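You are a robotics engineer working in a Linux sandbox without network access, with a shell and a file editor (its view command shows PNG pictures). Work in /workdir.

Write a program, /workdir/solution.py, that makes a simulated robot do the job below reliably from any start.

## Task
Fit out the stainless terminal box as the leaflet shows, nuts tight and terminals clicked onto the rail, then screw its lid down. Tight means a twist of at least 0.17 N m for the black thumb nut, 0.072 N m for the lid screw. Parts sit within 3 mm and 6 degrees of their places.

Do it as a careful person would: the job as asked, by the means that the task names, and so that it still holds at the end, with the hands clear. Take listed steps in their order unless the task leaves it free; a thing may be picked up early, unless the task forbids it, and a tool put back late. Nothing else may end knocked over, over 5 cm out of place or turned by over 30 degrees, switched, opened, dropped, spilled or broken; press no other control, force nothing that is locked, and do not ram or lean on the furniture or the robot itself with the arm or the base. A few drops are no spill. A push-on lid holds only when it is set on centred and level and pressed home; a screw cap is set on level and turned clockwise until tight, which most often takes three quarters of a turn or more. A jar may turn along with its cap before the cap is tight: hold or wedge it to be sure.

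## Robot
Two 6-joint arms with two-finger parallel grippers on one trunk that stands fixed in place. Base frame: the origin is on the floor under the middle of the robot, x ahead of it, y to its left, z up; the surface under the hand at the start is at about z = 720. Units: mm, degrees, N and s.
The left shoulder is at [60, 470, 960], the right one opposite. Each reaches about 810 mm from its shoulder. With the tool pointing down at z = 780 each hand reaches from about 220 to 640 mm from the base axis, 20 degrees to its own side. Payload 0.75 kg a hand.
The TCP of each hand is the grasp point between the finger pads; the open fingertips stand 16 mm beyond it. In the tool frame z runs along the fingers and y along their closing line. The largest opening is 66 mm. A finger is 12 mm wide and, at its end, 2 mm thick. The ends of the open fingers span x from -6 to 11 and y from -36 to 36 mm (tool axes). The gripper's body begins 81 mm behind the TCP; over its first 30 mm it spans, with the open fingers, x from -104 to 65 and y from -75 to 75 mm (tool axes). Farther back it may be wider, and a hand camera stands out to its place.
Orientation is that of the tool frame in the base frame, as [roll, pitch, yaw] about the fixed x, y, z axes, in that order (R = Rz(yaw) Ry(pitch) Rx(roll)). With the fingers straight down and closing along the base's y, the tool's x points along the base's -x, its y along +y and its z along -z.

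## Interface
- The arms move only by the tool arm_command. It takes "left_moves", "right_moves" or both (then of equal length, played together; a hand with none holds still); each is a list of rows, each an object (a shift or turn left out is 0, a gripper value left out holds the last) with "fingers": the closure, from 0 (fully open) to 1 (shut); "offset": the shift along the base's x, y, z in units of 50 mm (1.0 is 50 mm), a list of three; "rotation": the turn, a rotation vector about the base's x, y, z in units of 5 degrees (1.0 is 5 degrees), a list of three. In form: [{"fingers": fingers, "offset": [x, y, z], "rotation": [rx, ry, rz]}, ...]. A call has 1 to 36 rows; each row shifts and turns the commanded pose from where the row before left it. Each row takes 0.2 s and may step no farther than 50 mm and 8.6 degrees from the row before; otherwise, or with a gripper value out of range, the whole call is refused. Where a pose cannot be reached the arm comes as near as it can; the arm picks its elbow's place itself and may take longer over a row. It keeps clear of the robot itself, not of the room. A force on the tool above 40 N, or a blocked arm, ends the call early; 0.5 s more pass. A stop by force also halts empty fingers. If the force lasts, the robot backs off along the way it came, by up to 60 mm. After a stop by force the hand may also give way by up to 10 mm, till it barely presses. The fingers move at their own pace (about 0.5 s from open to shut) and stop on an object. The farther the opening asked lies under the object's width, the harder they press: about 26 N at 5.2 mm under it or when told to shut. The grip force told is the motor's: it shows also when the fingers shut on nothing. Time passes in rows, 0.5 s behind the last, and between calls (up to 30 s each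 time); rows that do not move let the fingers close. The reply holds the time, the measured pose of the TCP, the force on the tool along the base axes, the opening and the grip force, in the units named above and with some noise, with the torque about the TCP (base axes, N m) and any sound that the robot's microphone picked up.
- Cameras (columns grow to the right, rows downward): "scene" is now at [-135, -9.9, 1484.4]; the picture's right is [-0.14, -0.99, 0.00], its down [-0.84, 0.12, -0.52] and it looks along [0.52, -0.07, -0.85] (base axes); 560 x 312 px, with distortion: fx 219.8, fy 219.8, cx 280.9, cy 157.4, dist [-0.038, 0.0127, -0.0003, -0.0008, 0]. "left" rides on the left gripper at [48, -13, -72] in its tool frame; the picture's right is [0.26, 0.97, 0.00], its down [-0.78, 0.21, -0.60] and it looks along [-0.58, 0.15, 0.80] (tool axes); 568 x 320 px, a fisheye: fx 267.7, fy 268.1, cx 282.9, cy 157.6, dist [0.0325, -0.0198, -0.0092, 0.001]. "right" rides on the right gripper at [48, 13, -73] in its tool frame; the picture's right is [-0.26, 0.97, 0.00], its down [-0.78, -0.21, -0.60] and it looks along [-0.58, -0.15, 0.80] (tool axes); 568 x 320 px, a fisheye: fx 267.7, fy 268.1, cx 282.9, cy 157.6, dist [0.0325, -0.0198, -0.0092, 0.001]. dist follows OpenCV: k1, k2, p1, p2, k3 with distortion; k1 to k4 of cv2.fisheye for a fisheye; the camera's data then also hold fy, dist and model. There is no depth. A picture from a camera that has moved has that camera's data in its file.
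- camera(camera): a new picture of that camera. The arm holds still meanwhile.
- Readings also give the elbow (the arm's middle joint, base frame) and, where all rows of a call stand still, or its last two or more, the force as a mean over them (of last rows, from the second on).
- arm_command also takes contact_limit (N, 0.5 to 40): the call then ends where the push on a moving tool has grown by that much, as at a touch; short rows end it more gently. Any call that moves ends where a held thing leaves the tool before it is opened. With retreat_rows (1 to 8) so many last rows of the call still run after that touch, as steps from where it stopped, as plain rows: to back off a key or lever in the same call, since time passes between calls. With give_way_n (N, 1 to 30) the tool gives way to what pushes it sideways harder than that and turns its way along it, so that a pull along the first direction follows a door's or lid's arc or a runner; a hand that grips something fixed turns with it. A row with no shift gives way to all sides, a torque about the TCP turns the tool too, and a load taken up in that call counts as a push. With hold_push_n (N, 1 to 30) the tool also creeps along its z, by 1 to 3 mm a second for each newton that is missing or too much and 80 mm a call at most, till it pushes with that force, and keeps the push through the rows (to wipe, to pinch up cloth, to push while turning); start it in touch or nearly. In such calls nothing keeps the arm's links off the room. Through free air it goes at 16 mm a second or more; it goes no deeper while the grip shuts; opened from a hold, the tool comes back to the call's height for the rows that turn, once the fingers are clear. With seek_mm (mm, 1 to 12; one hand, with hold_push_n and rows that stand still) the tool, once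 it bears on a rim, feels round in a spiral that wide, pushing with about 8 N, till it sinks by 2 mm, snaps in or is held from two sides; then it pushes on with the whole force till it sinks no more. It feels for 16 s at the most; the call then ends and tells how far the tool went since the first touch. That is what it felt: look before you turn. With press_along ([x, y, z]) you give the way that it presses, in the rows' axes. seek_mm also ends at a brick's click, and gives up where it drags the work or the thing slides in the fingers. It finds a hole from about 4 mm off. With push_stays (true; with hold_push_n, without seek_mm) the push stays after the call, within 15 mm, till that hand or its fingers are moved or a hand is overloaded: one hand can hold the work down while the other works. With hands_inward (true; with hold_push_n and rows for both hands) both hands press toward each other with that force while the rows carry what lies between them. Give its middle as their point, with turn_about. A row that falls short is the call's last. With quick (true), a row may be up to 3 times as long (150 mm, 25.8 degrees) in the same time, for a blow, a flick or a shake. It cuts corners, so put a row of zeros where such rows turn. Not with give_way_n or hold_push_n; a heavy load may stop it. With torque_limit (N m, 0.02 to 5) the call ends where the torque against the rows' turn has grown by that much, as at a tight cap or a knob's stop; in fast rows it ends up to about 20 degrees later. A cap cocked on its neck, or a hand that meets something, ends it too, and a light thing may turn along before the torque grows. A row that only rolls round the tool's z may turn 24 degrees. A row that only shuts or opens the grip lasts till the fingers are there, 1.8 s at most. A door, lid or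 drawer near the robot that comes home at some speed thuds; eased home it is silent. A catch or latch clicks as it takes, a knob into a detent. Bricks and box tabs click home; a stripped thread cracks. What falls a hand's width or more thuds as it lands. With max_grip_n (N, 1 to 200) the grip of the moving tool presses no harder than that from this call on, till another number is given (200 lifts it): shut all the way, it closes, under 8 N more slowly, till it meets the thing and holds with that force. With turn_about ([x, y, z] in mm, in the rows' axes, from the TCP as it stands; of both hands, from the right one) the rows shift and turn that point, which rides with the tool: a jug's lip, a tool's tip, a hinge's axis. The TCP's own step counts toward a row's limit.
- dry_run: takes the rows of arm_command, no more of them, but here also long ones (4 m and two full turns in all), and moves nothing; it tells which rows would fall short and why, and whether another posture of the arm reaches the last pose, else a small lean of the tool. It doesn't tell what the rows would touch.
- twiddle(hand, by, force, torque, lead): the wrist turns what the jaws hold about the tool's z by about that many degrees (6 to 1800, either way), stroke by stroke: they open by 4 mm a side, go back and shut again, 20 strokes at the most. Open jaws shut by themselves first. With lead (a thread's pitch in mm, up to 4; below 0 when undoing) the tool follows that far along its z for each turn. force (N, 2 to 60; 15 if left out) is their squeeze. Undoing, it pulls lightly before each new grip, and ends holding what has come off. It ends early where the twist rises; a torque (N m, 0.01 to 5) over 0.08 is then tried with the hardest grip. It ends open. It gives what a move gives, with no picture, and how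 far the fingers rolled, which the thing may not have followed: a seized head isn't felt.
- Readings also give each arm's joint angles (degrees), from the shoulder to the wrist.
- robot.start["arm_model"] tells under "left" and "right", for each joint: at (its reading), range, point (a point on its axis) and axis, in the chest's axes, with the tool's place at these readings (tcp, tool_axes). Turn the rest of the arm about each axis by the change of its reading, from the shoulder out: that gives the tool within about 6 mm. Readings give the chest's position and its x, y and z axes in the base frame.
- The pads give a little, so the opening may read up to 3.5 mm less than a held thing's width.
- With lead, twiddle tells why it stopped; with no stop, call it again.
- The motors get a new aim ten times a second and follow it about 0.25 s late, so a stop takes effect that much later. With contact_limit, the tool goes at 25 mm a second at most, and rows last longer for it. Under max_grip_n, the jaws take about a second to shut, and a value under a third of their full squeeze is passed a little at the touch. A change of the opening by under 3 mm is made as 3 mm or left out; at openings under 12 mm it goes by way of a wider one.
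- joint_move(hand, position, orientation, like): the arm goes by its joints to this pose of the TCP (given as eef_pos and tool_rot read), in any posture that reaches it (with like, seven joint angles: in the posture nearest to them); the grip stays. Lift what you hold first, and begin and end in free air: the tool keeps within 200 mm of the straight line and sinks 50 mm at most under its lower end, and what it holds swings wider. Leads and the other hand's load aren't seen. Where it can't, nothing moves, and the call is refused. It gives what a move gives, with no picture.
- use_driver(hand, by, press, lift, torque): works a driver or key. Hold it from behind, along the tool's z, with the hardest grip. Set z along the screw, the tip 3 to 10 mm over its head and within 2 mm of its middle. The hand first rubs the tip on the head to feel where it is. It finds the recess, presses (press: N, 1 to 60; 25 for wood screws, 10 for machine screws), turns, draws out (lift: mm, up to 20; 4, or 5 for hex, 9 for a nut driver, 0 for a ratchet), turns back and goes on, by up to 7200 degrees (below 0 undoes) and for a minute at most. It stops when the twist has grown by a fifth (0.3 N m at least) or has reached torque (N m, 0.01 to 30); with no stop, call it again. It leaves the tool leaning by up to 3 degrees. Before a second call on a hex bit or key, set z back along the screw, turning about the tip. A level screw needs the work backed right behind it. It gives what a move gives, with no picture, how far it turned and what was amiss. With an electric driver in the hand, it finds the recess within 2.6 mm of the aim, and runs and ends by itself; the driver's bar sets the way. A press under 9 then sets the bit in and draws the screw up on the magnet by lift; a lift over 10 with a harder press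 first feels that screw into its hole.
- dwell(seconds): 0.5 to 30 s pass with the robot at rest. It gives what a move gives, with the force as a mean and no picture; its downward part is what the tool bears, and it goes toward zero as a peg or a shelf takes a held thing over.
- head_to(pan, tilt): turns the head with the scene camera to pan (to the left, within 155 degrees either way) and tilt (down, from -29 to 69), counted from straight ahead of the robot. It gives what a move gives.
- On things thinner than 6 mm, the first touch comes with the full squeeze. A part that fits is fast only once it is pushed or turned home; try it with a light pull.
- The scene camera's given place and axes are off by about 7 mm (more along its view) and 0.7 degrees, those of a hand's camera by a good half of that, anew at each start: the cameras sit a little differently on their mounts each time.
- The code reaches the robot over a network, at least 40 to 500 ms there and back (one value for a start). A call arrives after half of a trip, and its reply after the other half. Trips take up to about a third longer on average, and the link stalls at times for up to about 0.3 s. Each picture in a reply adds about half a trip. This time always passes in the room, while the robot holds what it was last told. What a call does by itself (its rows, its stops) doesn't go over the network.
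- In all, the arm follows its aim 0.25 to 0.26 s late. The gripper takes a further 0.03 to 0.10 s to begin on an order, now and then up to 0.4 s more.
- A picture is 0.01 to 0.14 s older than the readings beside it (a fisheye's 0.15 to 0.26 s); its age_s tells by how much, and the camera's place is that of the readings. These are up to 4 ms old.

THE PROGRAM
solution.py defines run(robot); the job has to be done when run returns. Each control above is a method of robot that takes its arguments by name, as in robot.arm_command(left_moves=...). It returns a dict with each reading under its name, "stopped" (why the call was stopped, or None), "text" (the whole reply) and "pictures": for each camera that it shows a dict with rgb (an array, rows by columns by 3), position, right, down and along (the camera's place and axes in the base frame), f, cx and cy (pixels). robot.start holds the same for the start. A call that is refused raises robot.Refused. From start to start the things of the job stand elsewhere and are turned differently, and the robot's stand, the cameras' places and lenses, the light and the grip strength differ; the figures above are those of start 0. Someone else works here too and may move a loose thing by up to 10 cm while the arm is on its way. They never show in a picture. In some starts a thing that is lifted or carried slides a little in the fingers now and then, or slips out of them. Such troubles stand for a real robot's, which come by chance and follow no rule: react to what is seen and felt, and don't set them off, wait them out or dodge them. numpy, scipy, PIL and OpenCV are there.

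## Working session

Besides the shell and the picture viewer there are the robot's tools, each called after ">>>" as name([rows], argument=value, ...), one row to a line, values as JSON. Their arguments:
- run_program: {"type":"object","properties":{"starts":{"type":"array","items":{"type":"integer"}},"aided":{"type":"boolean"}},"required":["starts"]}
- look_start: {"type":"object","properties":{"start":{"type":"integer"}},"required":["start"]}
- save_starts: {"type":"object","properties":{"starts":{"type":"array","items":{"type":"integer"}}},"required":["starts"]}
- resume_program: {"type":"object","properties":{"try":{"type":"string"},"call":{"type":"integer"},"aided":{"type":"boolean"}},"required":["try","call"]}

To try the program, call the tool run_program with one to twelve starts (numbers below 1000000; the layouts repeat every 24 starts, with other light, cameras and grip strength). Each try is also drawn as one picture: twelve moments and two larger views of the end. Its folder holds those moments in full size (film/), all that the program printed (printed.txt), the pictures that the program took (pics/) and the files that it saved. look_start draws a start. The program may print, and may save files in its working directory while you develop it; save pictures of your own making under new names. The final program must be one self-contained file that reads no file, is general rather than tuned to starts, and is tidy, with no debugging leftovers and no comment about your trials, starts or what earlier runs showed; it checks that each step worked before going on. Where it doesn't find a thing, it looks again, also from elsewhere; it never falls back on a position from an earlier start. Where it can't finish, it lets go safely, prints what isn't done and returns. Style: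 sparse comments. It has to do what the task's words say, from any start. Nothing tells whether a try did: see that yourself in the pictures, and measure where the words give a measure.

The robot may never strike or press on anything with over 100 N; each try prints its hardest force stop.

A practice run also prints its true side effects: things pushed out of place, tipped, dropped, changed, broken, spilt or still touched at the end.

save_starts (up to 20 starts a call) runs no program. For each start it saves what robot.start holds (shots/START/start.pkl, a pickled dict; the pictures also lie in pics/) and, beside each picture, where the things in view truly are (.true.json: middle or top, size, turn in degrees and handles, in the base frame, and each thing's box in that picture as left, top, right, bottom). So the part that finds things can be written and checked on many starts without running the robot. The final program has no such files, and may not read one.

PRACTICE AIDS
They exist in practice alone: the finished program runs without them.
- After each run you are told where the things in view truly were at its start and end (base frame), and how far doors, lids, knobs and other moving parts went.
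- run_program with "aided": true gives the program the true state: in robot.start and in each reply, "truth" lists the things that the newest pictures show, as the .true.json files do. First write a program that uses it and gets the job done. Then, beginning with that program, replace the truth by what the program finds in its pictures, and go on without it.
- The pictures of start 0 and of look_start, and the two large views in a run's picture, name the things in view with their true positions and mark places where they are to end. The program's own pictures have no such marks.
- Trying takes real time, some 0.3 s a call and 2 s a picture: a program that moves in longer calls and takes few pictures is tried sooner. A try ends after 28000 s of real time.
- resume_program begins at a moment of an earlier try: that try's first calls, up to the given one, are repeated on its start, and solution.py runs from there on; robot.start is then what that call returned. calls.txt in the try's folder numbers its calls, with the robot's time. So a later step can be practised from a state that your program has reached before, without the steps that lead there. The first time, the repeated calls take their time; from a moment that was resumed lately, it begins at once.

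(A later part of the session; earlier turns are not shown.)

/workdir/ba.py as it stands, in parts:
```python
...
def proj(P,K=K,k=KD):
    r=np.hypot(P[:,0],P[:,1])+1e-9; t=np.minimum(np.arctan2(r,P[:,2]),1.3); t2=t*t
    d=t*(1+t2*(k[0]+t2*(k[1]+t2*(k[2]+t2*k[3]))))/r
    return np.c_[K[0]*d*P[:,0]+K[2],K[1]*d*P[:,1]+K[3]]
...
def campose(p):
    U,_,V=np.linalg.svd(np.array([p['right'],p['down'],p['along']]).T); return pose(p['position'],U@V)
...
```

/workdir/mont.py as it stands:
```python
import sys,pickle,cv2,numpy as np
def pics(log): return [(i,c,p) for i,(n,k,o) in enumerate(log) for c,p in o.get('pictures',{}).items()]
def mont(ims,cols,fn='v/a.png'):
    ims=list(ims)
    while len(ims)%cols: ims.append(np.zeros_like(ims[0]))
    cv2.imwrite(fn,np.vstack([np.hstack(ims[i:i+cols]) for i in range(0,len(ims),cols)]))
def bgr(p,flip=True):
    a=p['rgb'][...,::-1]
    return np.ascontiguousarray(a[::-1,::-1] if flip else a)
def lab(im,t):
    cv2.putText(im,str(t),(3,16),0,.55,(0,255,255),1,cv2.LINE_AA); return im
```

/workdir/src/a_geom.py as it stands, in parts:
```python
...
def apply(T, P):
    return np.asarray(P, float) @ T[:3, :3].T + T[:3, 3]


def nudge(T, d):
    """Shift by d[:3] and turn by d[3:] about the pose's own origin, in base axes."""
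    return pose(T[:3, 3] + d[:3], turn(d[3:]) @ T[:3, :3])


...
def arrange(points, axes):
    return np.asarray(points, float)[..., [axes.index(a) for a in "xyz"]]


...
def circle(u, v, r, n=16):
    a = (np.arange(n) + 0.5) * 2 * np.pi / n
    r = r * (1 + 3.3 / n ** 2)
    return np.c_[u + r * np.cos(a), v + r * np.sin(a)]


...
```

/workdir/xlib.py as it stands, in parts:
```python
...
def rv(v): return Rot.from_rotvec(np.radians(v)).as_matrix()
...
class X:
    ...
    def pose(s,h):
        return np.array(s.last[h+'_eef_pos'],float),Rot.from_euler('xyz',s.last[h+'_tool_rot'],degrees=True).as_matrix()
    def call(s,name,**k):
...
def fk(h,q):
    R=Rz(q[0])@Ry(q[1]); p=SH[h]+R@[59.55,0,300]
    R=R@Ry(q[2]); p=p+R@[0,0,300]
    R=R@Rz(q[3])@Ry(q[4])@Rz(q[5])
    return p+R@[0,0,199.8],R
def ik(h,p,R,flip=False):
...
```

>>> run_program(starts=[0,1,2])

```text
start 0: the program ran to its end; ended at 87 s after 78 calls; force stops 0; side effects: none; picture: runs/006_start0/film.png
truly, at the start (base frame, mm): mounting plate middle [332.0, 290.0, 730.0], turned -96.0 degrees; terminal rail middle [292.0, -21.0, 737.0], turned -120.0 degrees; cable entry middle [613.0, 12.0, 737.0], turned 84.0 degrees; cable entry middle [597.0, -160.0, 737.0], turned -101.0 degrees; stainless lid middle [546.0, 254.0, 738.0], turned -92.0 degrees; black thumb nut middle [231.0, -281.0, 734.0], turned 161.0 degrees; black thumb nut middle [469.0, -269.0, 734.0], turned -42.0 degrees; green terminal middle [439.0, -349.0, 726.0], turned 27.0 degrees; grey terminal middle [281.0, -165.0, 726.0], turned 86.0 degrees; grey terminal middle [299.0, -256.0, 726.0], turned -145.0 degrees; grey terminal middle [212.0, -548.0, 726.0], turned -169.0 degrees; blue terminal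 middle [380.0, -258.0, 726.0], turned 166.0 degrees; blue terminal middle [325.0, -349.0, 726.0], turned -151.0 degrees; fuse terminal middle [488.0, -517.0, 726.0], turned -72.0 degrees; green terminal middle [343.0, -435.0, 726.0], turned 135.0 degrees; end stop middle [283.0, -523.0, 726.0], turned 142.0 degrees
truly, at the end (base frame, mm): mounting plate middle [332.0, 290.0, 730.0], turned -96.0 degrees; terminal rail middle [292.0, -21.0, 737.0], turned -120.0 degrees; cable entry middle [613.0, 12.0, 737.0], turned 84.0 degrees; cable entry middle [597.0, -160.0, 737.0], turned -101.0 degrees; stainless lid middle [546.0, 254.0, 738.0], turned -92.0 degrees; black thumb nut middle [231.0, -281.0, 734.0], turned 161.0 degrees; black thumb nut middle [469.0, -269.0, 734.0], turned -42.0 degrees; green terminal middle [439.0, -349.0, 726.0], turned 27.0 degrees; grey terminal middle [281.0, -165.0, 726.0], turned 86.0 degrees; grey terminal middle [299.0, -256.0, 726.0], turned -145.0 degrees; blue terminal middle [380.0, -258.0, 726.0], turned 166.0 degrees; blue terminal middle [325.0, -349.0, 726.0], turned -151.0 degrees; fuse terminal middle [488.0, -517.0, 726.0], turned -72.0 degrees; green terminal middle [343.0, -435.0, 726.0], turned 135.0 degrees; end stop middle [283.0, -523.0, 726.0], turned 142.0 degrees; lid screw middle [497.0, -348.0, 723.0], turned -156.0 degrees
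 -0.94 -1.22 -0.03  0.23  0.02]
S 8 2 [0.62 0.03 0.54] want [ 0.   -0.22  0.18  0.09 -0.13 -0.02] got [ 0.01 -0.3   0.2  -0.05 -0.26  0.04] lag [ 0.03 -0.78 -0.37 -0.03  0.41  0.05]
S 9 0 [-0.44 -0.28  0.16] want [-0.31 -1.95  3.24 -0.63 -3.12 -0.21] got [-0.32 -1.95  3.21 -0.59 -2.93 -0.55] lag [-0.27 -0.8  -0.34 -0.2   0.17  0.05]
S 9 1 [0.96 0.52 0.36] want [ 0.01  0.    0.03 -0.04 -0.19  0.34] got [-0.02 -0.04  0.03 -0.05 -0.49  0.4 ] lag [ 0.06  0.03 -0.85 -0.05  0.54  0.41]
S 9 2 [ 0.26 -0.68 -0.54] want [ 0.03  0.04 -0.01  0.01  0.29 -0.06] got [-0.05  0.01  0.16 -0.02  0.11 -0.03] lag [ 0.09  0.82 -0.98 -0.08  0.65  0.21]
S 10 0 [-1.76 -0.22 -0.95] want [ 0.56  1.79 -2.13  0.19  2.21  0.53] got [ 0.74  1.87 -2.07  0.02  2.48  0.61] lag [ 0.18  0.73 -1.36  0.15  0.3   0.35]
S 10 1 [-0.96  0.48 -0.35] want [-0.18 -0.08 -0.07  0.17 -0.27 -0.08] got [-0.06  0.06 -0.24  0.17  0.05  0.07] lag [-0.4  -0.94 -1.16  0.09  0.11  0.08]
S 10 2 [ 0.34 -0.02  1.05] want [-0.12 -0.14  0.17  0.   -0.31 -0.15] got [-0.13 -0.32  0.28 -0.05 -0.46  0.  ] lag [-0.34 -0.7  -0.46  0.    0.38  0.15]
S 11 0 [-0.51 -1.28 -1.65] want [-0.59  0.52 -0.3   1.9  -0.12 -1.68] got [-0.61  0.58 -0.06  1.75 -0.21 -1.44] lag [-0.33  0.7  -1.47  0.23  0.4  -0.33]
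S 11 1 [0.49 0.62 0.65] want [ 0.02 -0.06 -0.24  0.15  0.09 -0.24] got [-0.01 -0.22 -0.08  0.28 -0.31 -0.42] lag [-0.03 -0.61 -1.54  0.04  0.7  -0.05]
S 11 2 [0.89 0.72 0.75] want [ 0.03  0.17 -0.16 -0.13  0.39  0.18] got [ 0.    0.01 -0.04 -0.07 -0.05  0.13] lag [-0.04  0.88 -1.6   0.03  0.85  0.43]
S 12 0 [ 0.43 -1.16 -0.86] want [ 0.49 -1.78  2.15 -0.66 -1.52  1.93] got [ 0.44 -1.55  1.93 -0.89 -1.15  1.9 ] lag [ 0.31 -0.9  -0.19  0.04  0.    0.45]
S 12 1 [ 0.23 -0.76 -0.86] want [ 0.05 -0.22  0.22  0.23 -0.37  0.04] got [ 0.05 -0.16  0.28  0.01 -0.41  0.04] lag [ 0.29 -0.88 -0.34  0.31  0.19  0.12]
S 12 2 [0.93 0.64 1.24] want [ 0.01 -0.07 -0.06  0.21  0.04 -0.  ] got [ 0.07 -0.09 -0.27  0.01  0.08  0.16] lag [-0.09 -0.83 -1.33  0.43  0.34 -0.01]
S 13 0 [ 0.13 -0.16  0.87] want [ 0.03 -0.55  0.92 -1.34 -0.66  0.31] got [-0.07 -0.69  0.99 -1.16 -0.7   0.14] lag [ 0.04 -0.71 -0.38 -0.23  0.21  0.61]
S 13 1 [0.93 0.64 0.77] want [ 0.09  0.14 -0.07 -0.18  0.03  0.17] got [ 0.04  0.08 -0.11 -0.07 -0.18  0.17] lag [ 0.34  0.88 -1.37 -0.26  0.61  0.54]
S 13 2 [-2.67 -1.26 -2.03] want [ 0.06  0.06  0.05 -0.11  0.21  0.  ] got [ 0.13 -0.03  0.64 -0.04  0.1   0.25] lag [ 0.25  0.95 -0.95  0.1   0.79 -0.05]
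T 103.00365924835205 87.1

start 1: the program ran to its end; ended at 98 s after 78 calls; force stops 0; side effects: none; picture: runs/006_start1/film.png
truly, at the start (base frame, mm): mounting plate middle [406.0, 303.0, 730.0], turned 36.0 degrees; terminal rail middle [285.0, 67.0, 737.0], turned -78.0 degrees; cable entry middle [597.0, -536.0, 737.0], turned -126.0 degrees; cable entry middle [472.0, -371.0, 737.0], turned 47.0 degrees; stainless lid middle [635.0, 275.0, 738.0], turned 78.0 degrees; black thumb nut middle [316.0, -240.0, 734.0], turned -135.0 degrees; black thumb nut middle [355.0, -139.0, 734.0], turned 68.0 degrees; green terminal middle [483.0, -568.0, 726.0], turned -73.0 degrees; grey terminal middle [310.0, -369.0, 726.0], turned 21.0 degrees; grey terminal middle [279.0, -445.0, 726.0], turned -130.0 degrees; grey terminal middle [386.0, -360.0, 726.0], turned -166.0 degrees; blue terminal middle [262.0, -135.0, 726.0], turned -48.0 degrees; blue terminal middle [331.0, -598.0, 726.0], turned 27.0 degrees; fuse terminal middle [464.0, -287.0, 726.0], turned -163.0 degrees; green terminal middle [255.0, -279.0, 726.0], turned -167.0 degrees; end stop middle [710.0, -394.0, 726.0], turned -116.0 degrees
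truly, at the end (base frame, mm): mounting plate middle [406.0, 303.0, 730.0], turned 36.0 degrees; terminal rail middle [285.0, 67.0, 737.0], turned -78.0 degrees; cable entry middle [597.0, -536.0, 737.0], turned -126.0 degrees; cable entry middle [472.0, -371.0, 737.0], turned 47.0 degrees; stainless lid middle [635.0, 275.0, 738.0], turned 78.0 degrees; black thumb nut middle [316.0, -240.0, 734.0], turned -135.0 degrees; black thumb nut middle [355.0, -139.0, 734.0], turned 68.0 degrees; green terminal middle [483.0, -568.0, 726.0], turned -73.0 degrees; grey terminal middle [310.0, -369.0, 726.0], turned 21.0 degrees; grey terminal middle [279.0, -445.0, 726.0], turned -130.0 degrees; grey terminal middle [386.0, -360.0, 726.0], turned -166.0 degrees; blue terminal middle [262.0, -135.0, 726.0], turned -48.0 degrees; blue terminal middle [331.0, -598.0, 726.0], turned 27.0 degrees; fuse terminal middle [464.0, -287.0, 726.0], turned -163.0 degrees; green terminal middle [255.0, -279.0, 726.0], turned -167.0 degrees; end stop middle [710.0, -394.0, 726.0], turned -116.0 degrees
.33  0.63  1.14 -0.6 ]
S 8 2 [ 0.42 -0.57  0.84] want [ 0.01  0.07 -0.07  0.08  0.11 -0.01] got [-0.05  0.34 -0.72  0.03  1.02 -0.08] lag [-0.13  0.77 -1.65  0.59  0.18 -0.43]
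S 9 0 [-1.34 -1.68  0.06] want [-0.23 -2.29  3.91 -0.74 -4.17 -0.08] got [-0.32 -2.43  4.15 -0.64 -3.88 -0.13] lag [-0.44 -0.63 -0.86  0.38  0.2  -0.39]
S 9 1 [-0.04 -0.38  0.26] want [ 0.08  0.15 -0.24 -0.1  -0.29  0.04] got [ 0.    0.05 -0.13  0.03 -0.35 -0.01] lag [ 0.24  0.97 -2.03  0.56  0.38 -0.5 ]
S 9 2 [-0.44  1.32 -0.74] want [ 0.08  0.1  -0.12 -0.13  0.06  0.05] got [ 0.21  0.18 -0.11 -0.07 -0.15  0.04] lag [ 0.08  0.85 -1.99  0.66  0.59 -0.55]
S 10 0 [0.24 0.38 0.25] want [ 0.36  1.68 -1.97  0.1   2.23  0.57] got [ 0.49  1.63 -1.94 -0.19  2.08  0.65] lag [ 0.01  0.92 -2.02  0.78  0.69 -0.31]
S 10 1 [-0.16  1.68 -0.15] want [-0.12  0.04 -0.03  0.29  0.14 -0.08] got [-0.06  0.2  -0.28  0.54  0.18 -0.08] lag [-0.54  0.75 -1.76  0.51  0.6  -0.45]
S 10 2 [ 0.24 -0.02  0.15] want [-0.07 -0.15  0.25 -0.25 -0.03  0.  ] got [-0.03 -0.05  0.04 -0.4   0.21  0.03] lag [-0.55 -0.79 -0.55  0.57  0.27 -0.57]
S 11 0 [ 0.79 -2.18 -1.45] want [-0.64  0.24  0.02  2.   -0.51 -1.56] got [-0.82  0.54 -0.22  1.81 -0.07 -1.87] lag [-0.35  0.52 -1.03  0.8  -0.09 -0.49]
S 11 1 [ 1.99 -0.48  0.15] want [ 0.18 -0.3   0.23  0.19 -0.44  0.3 ] got [ 0.01 -0.17 -0.03  0.14 -0.43  0.06] lag [ 0.23 -0.88 -0.37  0.78  0.08 -0.03]
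S 11 2 [ 0.49 -1.38 -0.35] want [ 0.17 -0.13  0.26  0.05 -0.01  0.25] got [ 0.03 -0.27  0.6   0.   -0.33 -0.07] lag [ 0.3  -0.68 -0.81  0.63  0.67  0.19]
S 12 0 [0.93 0.74 0.04] want [ 0.6  -1.79  1.94 -0.55 -1.65  2.21] got [ 0.61 -1.7   1.77 -0.59 -1.76  2.25] lag [ 0.24 -0.83 -0.51  0.56  0.19  0.02]
S 12 1 [-1.07 -0.86 -0.06] want [-0.01 -0.09  0.17  0.04  0.11 -0.04] got [ 0.05 -0.06  0.12 -0.11  0.57  0.11] lag [-0.15 -0.83 -0.52  0.76  0.15 -0.39]
S 12 2 [-0.87  0.14  0.24] want [-0.06 -0.04  0.05  0.15 -0.46 -0.15] got [ 0.01 -0.05  0.03  0.17 -0.26  0.04] lag [-0.5  -0.8  -0.53  0.74 -0.06 -0.32]
S 13 0 [1.13 0.34 0.77] want [ 0.01 -0.56  0.73 -1.56 -0.82  0.28] got [ 0.01 -0.41  0.31 -1.7  -0.52  0.54] lag [-0.12 -0.96 -0.12  0.69 -0.28 -0.23]
S 13 1 [ 0.43 -0.26  0.17] want [ 0.   -0.14  0.42  0.15 -0.3  -0.26] got [ 0.03 -0.16  0.42 -0.08 -0.33 -0.03] lag [-0.14 -0.89 -0.28  0.76 -0.13 -0.84]
S 13 2 [ 0.43 -0.16  0.27] want [-0.03  0.02  0.    0.22  0.03 -0.23] got [-0.02 -0.04  0.05  0.08 -0.08 -0.06] lag [-0.09 -0.09 -1.12  0.89  0.18 -0.91]
T 116.02652287483215 97.5

start 2: the program ran to its end; ended at 102 s after 78 calls; force stops 0; side effects: none; picture: runs/006_start2/film.png
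truly, at the start (base frame, mm): mounting plate middle [290.0, 179.0, 730.0], turned -92.0 degrees; terminal rail middle [304.0, -32.0, 737.0], turned -92.0 degrees; cable entry middle [599.0, -470.0, 737.0], turned 5.0 degrees; cable entry middle [287.0, -244.0, 737.0], turned 171.0 degrees; stainless lid middle [571.0, 264.0, 738.0], turned 160.0 degrees; black thumb nut middle [275.0, -296.0, 734.0], turned -85.0 degrees; black thumb nut middle [240.0, -568.0, 734.0], turned 50.0 degrees; green terminal middle [373.0, -559.0, 726.0], turned 146.0 degrees; grey terminal middle [573.0, -295.0, 726.0], turned -40.0 degrees; grey terminal middle [357.0, -293.0, 726.0], turned 4.0 degrees; grey terminal middle [624.0, -370.0, 726.0], turned -41.0 degrees; blue terminal middle [284.0, -378.0, 726.0], turned -106.0 degrees; blue terminal middle [366.0, -375.0, 726.0], turned 81.0 degrees; fuse terminal middle [561.0, -533.0, 726.0], turned 124.0 degrees; green terminal middle [283.0, -507.0, 726.0], turned 169.0 degrees; end stop middle [220.0, -235.0, 726.0], turned -42.0 degrees
truly, at the end (base frame, mm): mounting plate middle [290.0, 179.0, 730.0], turned -92.0 degrees; terminal rail middle [304.0, -32.0, 737.0], turned -92.0 degrees; cable entry middle [599.0, -470.0, 737.0], turned 5.0 degrees; cable entry middle [287.0, -244.0, 737.0], turned 171.0 degrees; stainless lid middle [571.0, 264.0, 738.0], turned 160.0 degrees; black thumb nut middle [275.0, -296.0, 734.0], turned -85.0 degrees; black thumb nut middle [240.0, -568.0, 734.0], turned 50.0 degrees; green terminal middle [373.0, -559.0, 726.0], turned 146.0 degrees; grey terminal middle [573.0, -295.0, 726.0], turned -40.0 degrees; grey terminal middle [357.0, -293.0, 726.0], turned 4.0 degrees; grey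 terminal middle [624.0, -370.0, 726.0], turned -41.0 degrees; blue terminal middle [284.0, -378.0, 726.0], turned -106.0 degrees; blue terminal middle [366.0, -375.0, 726.0], turned 81.0 degrees; fuse terminal middle [561.0, -533.0, 726.0], turned 124.0 degrees; green terminal middle [283.0, -507.0, 726.0], turned 169.0 degrees; end stop middle [220.0, -235.0, 726.0], turned -42.0 degrees
2   0.06  0.43 -0.  ]
S 8 2 [-0.78  0.23 -0.36] want [-0.14 -0.17  0.3   0.32 -0.21 -0.06] got [-0.03 -0.2   0.43  0.23 -0.28 -0.02] lag [-0.45 -0.83 -0.33  0.15  0.25  0.02]
S 9 0 [-0.44 -0.08  1.06] want [-0.41 -1.99  3.12 -0.7  -3.18 -0.19] got [-0.48 -1.9   2.74 -0.44 -2.49 -0.18] lag [-0.34 -0.93  0.11 -0.32 -0.47 -0.36]
S 9 1 [ 0.36  0.02 -0.24] want [ 0.07 -0.09  0.39 -0.26 -0.69 -0.  ] got [ 0.13 -0.19  0.63 -0.5  -1.11 -0.05] lag [ 0.2  -0.79 -0.29  0.02  0.22  0.05]
S 9 2 [-0.04  0.02  0.46] want [-0.06  0.1  -0.24  0.24  0.41  0.04] got [ 0.   -0.07 -0.03  0.07  0.17 -0.03] lag [-0.43  0.91 -1.53  0.29  0.76  0.03]
S 10 0 [-0.16  0.38  0.45] want [ 0.43  1.93 -2.18  0.33  2.26  0.64] got [ 0.53  2.   -2.4   0.18  2.55  0.93] lag [ 0.13  0.77 -1.22  0.37  0.38  0.08]
S 10 1 [-0.06 -0.12 -0.45] want [-0.1  -0.07  0.22  0.15 -0.28 -0.29] got [-0.11 -0.06  0.29  0.16 -0.37 -0.17] lag [-0.39 -0.85 -0.26 -0.04  0.14 -0.48]
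S 10 2 [0.94 0.38 0.75] want [ 0.01 -0.02 -0.07 -0.01  0.08 -0.12] got [-0.04  0.01 -0.27  0.01  0.12 -0.04] lag [-0.08 -0.03 -1.11  0.11  0.18 -0.08]
S 11 0 [1.79 0.82 0.45] want [-0.55  0.32  0.    1.83 -0.3  -1.61] got [-0.64  0.32 -0.1   1.89 -0.68 -1.51] lag [-0.31  0.8  -0.61  0.25  0.48 -0.53]
S 11 1 [-0.81 -1.28 -1.55] want [ 0.08 -0.    0.1  -0.06  0.38 -0.1 ] got [-0.03  0.02  0.4   0.1   0.3  -0.07] lag [ 0.28 -0.04 -0.52  0.    0.56 -0.08]
S 11 2 [ 0.29 -0.68 -0.95] want [ 0.11 -0.02 -0.29 -0.16  0.07 -0.03] got [ 0.02 -0.01 -0.11 -0.13 -0.17 -0.03] lag [ 0.32 -0.01 -1.38 -0.1   0.6  -0.12]
S 12 0 [-0.67  0.74  0.64] want [ 0.55 -1.94  2.09 -0.62 -1.72  1.89] got [ 0.67 -1.81  1.71 -0.62 -1.17  1.92] lag [ 0.17 -0.98 -0.03 -0.1  -0.22  0.17]
S 12 1 [-0.57  0.64  0.64] want [-0.11 -0.14  0.38 -0.01 -0.55 -0.03] got [ 0.   -0.31  0.56 -0.05 -0.75  0.02] lag [-0.46 -0.75 -0.35  0.14  0.19 -0.18]
S 12 2 [ 0.23 -0.56  0.24] want [-0.12  0.17 -0.18  0.04  0.19 -0.05] got [-0.19  0.04  0.    0.07  0.02  0.07] lag [-0.34  0.93 -1.48  0.02  0.7  -0.23]
S 13 0 [ 0.53 -0.66  0.37] want [ 0.16 -0.45  0.53 -1.57 -0.45  0.35] got [-0.03 -0.51  0.55 -1.31 -0.45 -0.06] lag [ 0.41 -0.76 -0.31 -0.35  0.12  0.59]
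S 13 1 [-0.67 -0.86 -2.43] want [ 0.2   0.06 -0.02 -0.26  0.    0.41] got [ 0.26  0.31  0.05 -0.51  0.06  0.69] lag [ 0.27  0.63 -0.9  -0.01  0.31  0.14]
S 13 2 [0.93 2.14 1.57] want [-0.07 -0.25 -0.07  0.25 -0.06 -0.28] got [ 0.01 -0.11 -0.64  0.35  0.19 -0.25] lag [-0.45 -0.92 -0.84  0.17  0.18 -0.52]
T 118.57661199569702 101.7
```

```bash
cd /workdir; ls runs; grep -h ^T runs/00[678]*/printed.txt; grep -v "^S" runs/006*/printed.txt | tail -8; grep "^S" runs/006*/printed.txt | tr -s ' ' | tail -30
```

```text
003_start1
004_start0
005_start0
006_start0
006_start1
006_start2
T 52.86687350273132 36.2
T 103.00365924835205 87.1
T 58.22548747062683 41.1
T 116.02652287483215 97.5
T 60.00763773918152 41.9
T 118.57661199569702 101.7
runs/006_start2/printed.txt:right go [ 430. -150.  900.] err [-4.7 -0.1  0.4] [0.1 0.1 0.9] F [-5.0, -4.5, 0.0] None [] t 45.3
runs/006_start2/printed.txt:right go [ 430. -150.  850.] err [-2.5  1.4  4.7] [ 0.3 -0.3  0.7] F [0.7, 0.9, 1.4] None [] t 46.4
runs/006_start2/printed.txt:47.6 [ 427.6 -148.5  854. ] [179.7, 0.3, -179.3] [-0.3, 1.1, 2.0]
runs/006_start2/printed.txt:48.9 [ 427.5 -148.7  853.7] [179.7, 0.2, -179.3] [0.0, 0.3, 1.0]
runs/006_start2/printed.txt:50.1 [ 427.5 -148.9  853.5] [179.7, 0.2, -179.4] [-0.2, 0.5, 1.9]
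runs/006_start2/printed.txt:51.4 [ 427.1 -149.1  853.3] [179.7, 0.2, -179.4] [0.1, -0.1, 0.9]
runs/006_start2/printed.txt:57.1 [ 427.  -149.4  852.3] [179.8, 0.1, -179.4] [-1.1, -0.4, 1.6]
runs/006_start2/printed.txt:T 118.57661199569702 101.7
runs/006_start2/printed.txt:S 4 0 [-0.37 0.27 0.02] want [ 0.3 -1.84 3.39 -0.92 -2.39 1.66] got [ 0.37 -1.92 3.53 -0.98 -2.55 1.88] lag [ 0.3 -0.78 -0.31 -0.2 0.18 0.21]
runs/006_start2/printed.txt:S 4 1 [-0.27 -0.43 -0.08] want [-0.08 0.08 -0.14 0.06 0.16 -0.22] got [-0.07 0.03 -0.03 -0.01 0.14 -0.26] lag [-0.34 0.8 -1.2 -0.05 0.33 -0.35]
runs/006_start2/printed.txt:S 4 2 [ 0.73 0.07 -0.38] want [-0.01 0.05 -0.11 0.08 0.02 0.04] got [-0.03 0.22 -0.32 0. 0.11 0.07] lag [ 0.03 0.62 -0.95 -0.06 0.11 -0.1 ]
runs/006_start2/printed.txt:S 5 0 [ 0.15 -1.16 -0.77] want [-1.76 1.37 -2.38 2.49 -0.23 -3.3 ] got [-1.91 1.42 -2.31 2.56 -0.19 -3.4 ] lag [-0.19 0.63 -1.1 0.03 0.08 -0.27]
runs/006_start2/printed.txt:S 5 1 [ 0.45 -0.16 0.33] want [ 0.14 -0.05 -0.07 -0.07 -0.04 0.1 ] got [ 0. -0.01 -0.2 0.17 0.09 -0.06] lag [ 0.47 -0.85 -0.94 -0.26 0.12 0.06]
runs/006_start2/printed.txt:S 5 2 [-0.65 1.04 -0.17] want [ 0.14 -0.04 0.13 -0.25 -0.13 0.16] got [ 0.33 -0.05 0.18 -0.38 -0.27 0.58] lag [ 0.22 -0.82 -0.31 -0.09 0.23 -0.12]
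runs/006_start2/printed.txt:S 6 0 [-0.96 1.24 0.4 ] want [ 1.37 -1.53 2.34 -2.89 -0.95 3.8 ] got [ 1.58 -1.58 2.34 -2.95 -0.95 3.35] lag [ 0.09 -0.78 -0.29 -0.08 0.18 0.5 ]
runs/006_start2/printed.txt:S 6 1 [-0.56 1.04 0.1 ] want [-0.21 0.05 -0.01 0.06 0.01 0.45] got [-0.02 0.01 0.04 -0.08 -0.13 0.32] lag [-0.43 0.69 -0.69 0.06 0.38 0.46]
runs/006_start2/printed.txt:S 6 2 [-0.36 -0.96 -0.1 ] want [-0.19 0.04 -0.05 0.14 0.13 0.13] got [-0.19 -0.01 0.06 -0.02 0.23 0.02] lag [-0.36 0.73 -1.11 -0.01 0.22 0.02]
runs/006_start2/printed.txt:S 7 0 [-0.78 0.23 -0.71] want [-0.25 1.14 -1.9 1.08 1.56 -0.72] got [-0.16 1.1 -1.68 1.05 1.35 -0.63] lag [-0.45 0.74 -1.28 0.08 0.47 -0.4 ]
runs/006_start2/printed.txt:S 7 1 [ 0.62 -0.97 -0.31] want [-0.09 0.04 -0.22 0.02 0.21 -0.09] got [-0.21 0.11 -0.27 -0.01 0.31 -0.01] lag [-0.29 0.66 -1.14 -0.01 0.29 0.03]
runs/006_start2/printed.txt:S 7 2 [ 0.22 -1.27 -0.11] want [ 0.12 -0.07 0.06 0.03 -0.1 -0.09] got [-0.02 0.03 -0.09 0.06 0.28 -0.05] lag [ 0.32 -0.9 -0.14 -0.08 -0.03 0.07]
runs/006_start2/printed.txt:S 8 0 [-0.28 -0.87 -0.36] want [ 0.57 1.46 -2.9 -0.28 2.24 0.48] got [ 0.42 1.19 -2.34 -0.03 1.72 0.54] lag [ 0.41 0.96 -1.72 -0.35 0.85 0.35]
runs/006_start2/printed.txt:S 8 1 [ 0.32 0.53 -0.06] want [ 0.15 0.27 -0.56 -0.24 0.52 -0.05] got [ 0.29 0.44 -0.85 -0.56 0.74 0.01] lag [ 0.21 0.68 -1.2 0.06 0.43 -0. ]
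runs/006_start2/printed.txt:S 8 2 [-0.78 0.23 -0.36] want [-0.14 -0.17 0.3 0.32 -0.21 -0.06] got [-0.03 -0.2 0.43 0.23 -0.28 -0.02] lag [-0.45 -0.83 -0.33 0.15 0.25 0.02]
runs/006_start2/printed.txt:S 9 0 [-0.44 -0.08 1.06] want [-0.41 -1.99 3.12 -0.7 -3.18 -0.19] got [-0.48 -1.9 2.74 -0.44 -2.49 -0.18] lag [-0.34 -0.93 0.11 -0.32 -0.47 -0.36]
runs/006_start2/printed.txt:S 9 1 [ 0.36 0.02 -0.24] want [ 0.07 -0.09 0.39 -0.26 -0.69 -0. ] got [ 0.13 -0.19 0.63 -0.5 -1.11 -0.05] lag [ 0.2 -0.79 -0.29 0.02 0.22 0.05]
runs/006_start2/printed.txt:S 9 2 [-0.04 0.02 0.46] want [-0.06 0.1 -0.24 0.24 0.41 0.04] got [ 0. -0.07 -0.03 0.07 0.17 -0.03] lag [-0.43 0.91 -1.53 0.29 0.76 0.03]
runs/006_start2/printed.txt:S 10 0 [-0.16 0.38 0.45] want [ 0.43 1.93 -2.18 0.33 2.26 0.64] got [ 0.53 2. -2.4 0.18 2.55 0.93] lag [ 0.13 0.77 -1.22 0.37 0.38 0.08]
runs/006_start2/printed.txt:S 10 1 [-0.06 -0.12 -0.45] want [-0.1 -0.07 0.22 0.15 -0.28 -0.29] got [-0.11 -0.06 0.29 0.16 -0.37 -0.17] lag [-0.39 -0.85 -0.26 -0.04 0.14 -0.48]
runs/006_start2/printed.txt:S 10 2 [0.94 0.38 0.75] want [ 0.01 -0.02 -0.07 -0.01 0.08 -0.12] got [-0.04 0.01 -0.27 0.01 0.12 -0.04] lag [-0.08 -0.03 -1.11 0.11 0.18 -0.08]
runs/006_start2/printed.txt:S 11 0 [1.79 0.82 0.45] want [-0.55 0.32 0. 1.83 -0.3 -1.61] got [-0.64 0.32 -0.1 1.89 -0.68 -1.51] lag [-0.31 0.8 -0.61 0.25 0.48 -0.53]
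runs/006_start2/printed.txt:S 11 1 [-0.81 -1.28 -1.55] want [ 0.08 -0. 0.1 -0.06 0.38 -0.1 ] got [-0.03 0.02 0.4 0.1 0.3 -0.07] lag [ 0.28 -0.04 -0.52 0. 0.56 -0.08]
runs/006_start2/printed.txt:S 11 2 [ 0.29 -0.68 -0.95] want [ 0.11 -0.02 -0.29 -0.16 0.07 -0.03] got [ 0.02 -0.01 -0.11 -0.13 -0.17 -0.03] lag [ 0.32 -0.01 -1.38 -0.1 0.6 -0.12]
runs/006_start2/printed.txt:S 12 0 [-0.67 0.74 0.64] want [ 0.55 -1.94 2.09 -0.62 -1.72 1.89] got [ 0.67 -1.81 1.71 -0.62 -1.17 1.92] lag [ 0.17 -0.98 -0.03 -0.1 -0.22 0.17]
runs/006_start2/printed.txt:S 12 1 [-0.57 0.64 0.64] want [-0.11 -0.14 0.38 -0.01 -0.55 -0.03] got [ 0. -0.31 0.56 -0.05 -0.75 0.02] lag [-0.46 -0.75 -0.35 0.14 0.19 -0.18]
runs/006_start2/printed.txt:S 12 2 [ 0.23 -0.56 0.24] want [-0.12 0.17 -0.18 0.04 0.19 -0.05] got [-0.19 0.04 0. 0.07 0.02 0.07] lag [-0.34 0.93 -1.48 0.02 0.7 -0.23]
runs/006_start2/printed.txt:S 13 0 [ 0.53 -0.66 0.37] want [ 0.16 -0.45 0.53 -1.57 -0.45 0.35] got [-0.03 -0.51 0.55 -1.31 -0.45 -0.06] lag [ 0.41 -0.76 -0.31 -0.35 0.12 0.59]
runs/006_start2/printed.txt:S 13 1 [-0.67 -0.86 -2.43] want [ 0.2 0.06 -0.02 -0.26 0. 0.41] got [ 0.26 0.31 0.05 -0.51 0.06 0.69] lag [ 0.27 0.63 -0.9 -0.01 0.31 0.14]
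runs/006_start2/printed.txt:S 13 2 [0.93 2.14 1.57] want [-0.07 -0.25 -0.07 0.25 -0.06 -0.28] got [ 0.01 -0.11 -0.64 0.35 0.19 -0.25] lag [-0.45 -0.92 -0.84 0.17 0.18 -0.52]
```

```bash
cd /workdir
python3 -c "import matplotlib" ; cat > t7.py <<'E'
from xlib import *
from mont import *
ims=[]
for s in range(3):
    L=pickle.load(open(f'runs/006_start{s}/log.pkl','rb'))
    x=X(type('R',(),{'start':L[0][2]})); h='right'
    cmd=list(x.pose(h)); D=[]; 
    for i,(n,k,o) in enumerate(L):
        if n=='camera' or i==0: continue
        q0=ik(h,*x.pose(h)); c0=ik(h,*cmd)
        for r in k.get(h+'_moves',[]):
            cmd[0]=cmd[0]+np.array(r.get('offset',[0,0,0]))*50; cmd[1]=rv(np.array(r.get('rotation',[0,0,0]))*5)@cmd[1]
        x.last=o
        if i>len(L)-43: D.append((np.degrees(ik(h,*cmd)-q0),np.degrees(ik(h,*x.pose(h))-q0),len(k[h+'_moves'])))
    for j in range(6):
        im=np.full((280,280,3),255,np.uint8)
        for g in range(-3,4): cv2.line(im,(140+g*45,0),(140+g*45,280),(200,200,200)); cv2.line(im,(0,140+g*45),(280,140+g*45),(200,200,200))
        for a,b,n in D: cv2.circle(im,(int(140+45*b[j]),int(140-90*(a[j]-b[j]))),2,(0,0,255) if n==1 else (255,0,0),-1)
        cv2.rectangle(im,(0,0),(279,279),0); ims.append(im)
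mont(ims,6)
L=pickle.load(open(f'runs/006_start0/log.pkl','rb'))
mont([lab((255*(bgr(p)/255)**.6).astype(np.uint8),i) for i,c,p in pics(L)[3:]],3,'v/b.png')
E
python3 t7.py
```

```text
Traceback (most recent call last):
  File "<string>", line 1, in <module>
    import matplotlib
ModuleNotFoundError: No module named 'matplotlib'
```

View /workdir/v/a.png

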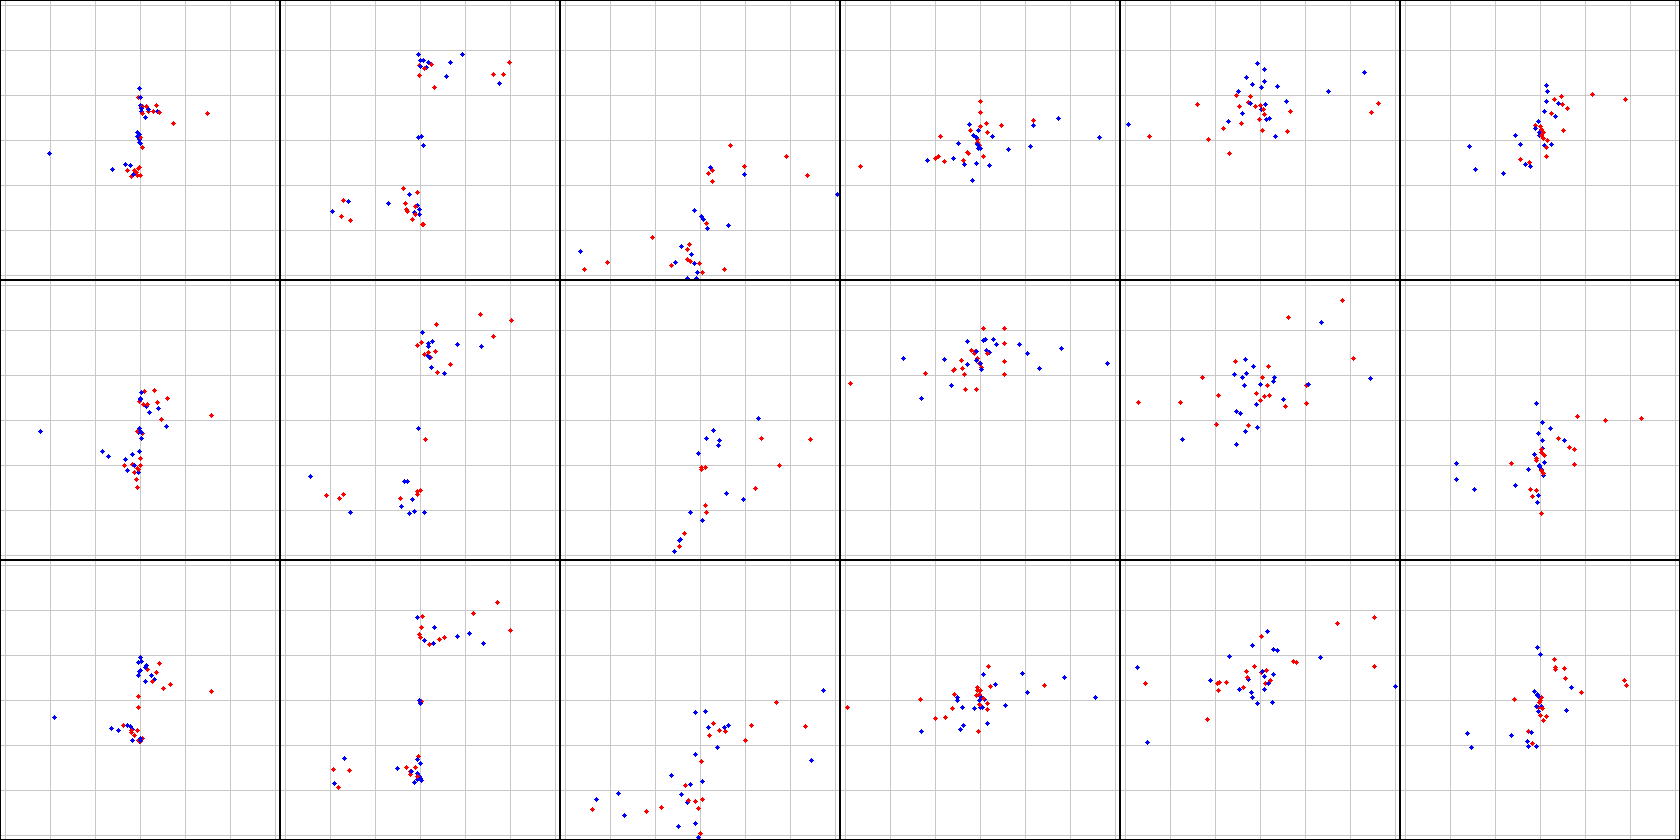

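View /workdir/v/b.png

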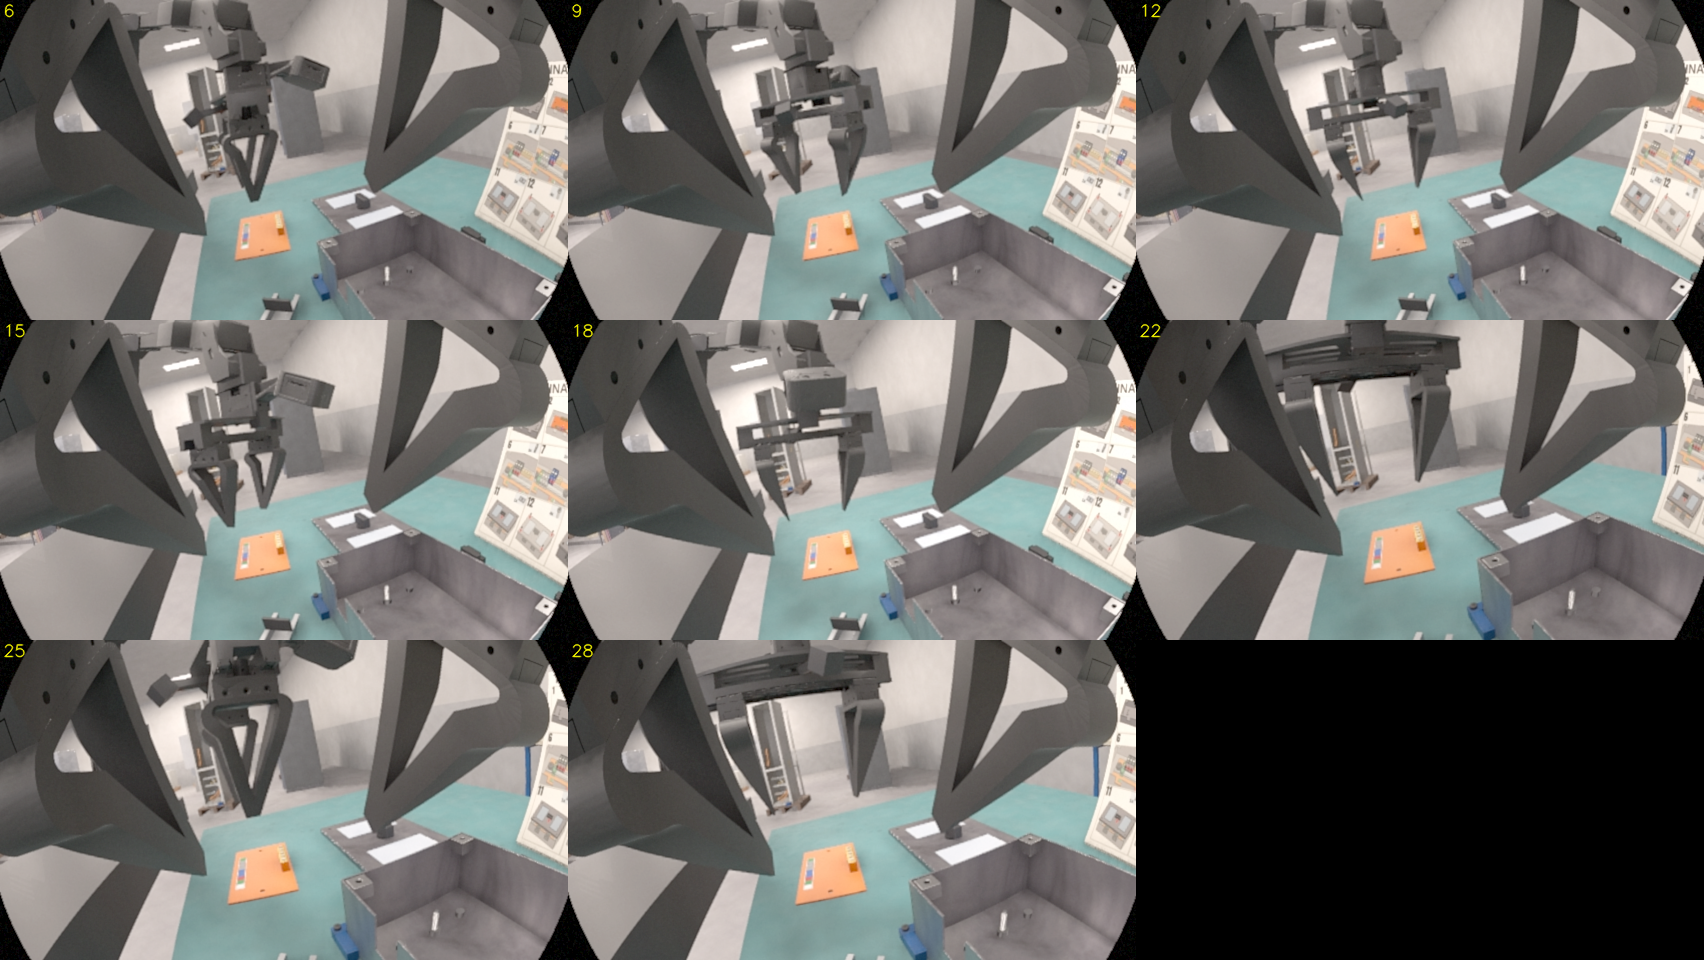

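```bash
cd /workdir; cat > t8.py <<'E'
from shapes0 import *
from mont import *
import xlib as X
L=pickle.load(open('runs/006_start0/log.pkl','rb'))
CAL={'right':np.array([[-1.7,0.36,0.38,3.98,-0.55,-2.78],[0.08,1.87,-1.53,0.14,0.26,-0.06],[0,-0.01,-0.03,0.11,0.14,-0.31],[1.78,0.48,2.06,0.25,-0.32,0.43]]),
'left':np.array([[0.84,-0.31,-0.09,-2.65,1.41,-3.37],[-0.52,1.74,-3.74,-0.31,-0.16,-0.06],[0,0.01,-0.04,-0.29,-0.17,0.03],[0.07,-0.36,0.35,-0.14,0.2,0]])}
def tool(o,h):
    T=pose(o[h+'_eef_pos'],Rotation.from_euler('xyz',o[h+'_tool_rot'],degrees=True).as_matrix()); q=X.ik(h,T[:3,3],T[:3,:3]); c=CAL[h]
    return nudge(np.eye(4),c[3])@pose(*X.fk(h,q+np.radians(c[0]+c[2]*[0,7,3,0,0,0]))),T
def rect_view(i,ax,w,u0,u1,v0,v1,s,g):
    p=L[i][2]['pictures']['right']; o=L[i-1][2]
    Tr,Tn=tool(o,'right'); C=Tr@nudge(np.eye(4),CAL['right'][1])@inv(Tn)@campose(p); Tl,_=tool(o,'left')
    Uu,Vv=np.meshgrid(np.arange(u0,u1,1/s),np.arange(v0,v1,1/s))
    P=arrange(np.c_[Uu.ravel(),Vv.ravel(),np.full(Uu.size,w)],ax)
    U=proj(apply(inv(C)@Tl,P)).astype(np.float32).reshape(*Uu.shape,2)
    im=cv2.remap((255*(p['rgb'][...,::-1]/255)**.6).astype(np.uint8),U[...,0],U[...,1],cv2.INTER_CUBIC)
    for u in range(u0,u1,g):
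        cv2.putText(im,str(u),(int((u-u0)*s)-8,im.shape[0]-4),0,.35,(0,255,255))
        for v in range(v0,v1,g): cv2.circle(im,(int((u-u0)*s),int((v-v0)*s)),1,(0,0,255) if u and v else (0,255,0),-1)
    for v in range(v0,v1,g): cv2.putText(im,str(v),(0,int((v-v0)*s)+4),0,.35,(0,255,255))
    print(i,apply(inv(Tl),C[:3,3]))
    return im
mont([rect_view(25,'xzy',-35,-60,80,-100,30,6,10),rect_view(28,'yzx',10,-80,60,-100,30,6,10),rect_view(6,'xzy',0,-140,140,-220,40,3,20),rect_view(18,'yzx',0,-140,140,-220,40,3,20)],2)
E
python3 t8.py
```

```text
25 [  29.47 -208.25  -27.01]
28 [210.15  27.72 -31.37]
6 [  40.57 -306.7   -72.19]
18 [-304.52  -37.21  -74.25]
```

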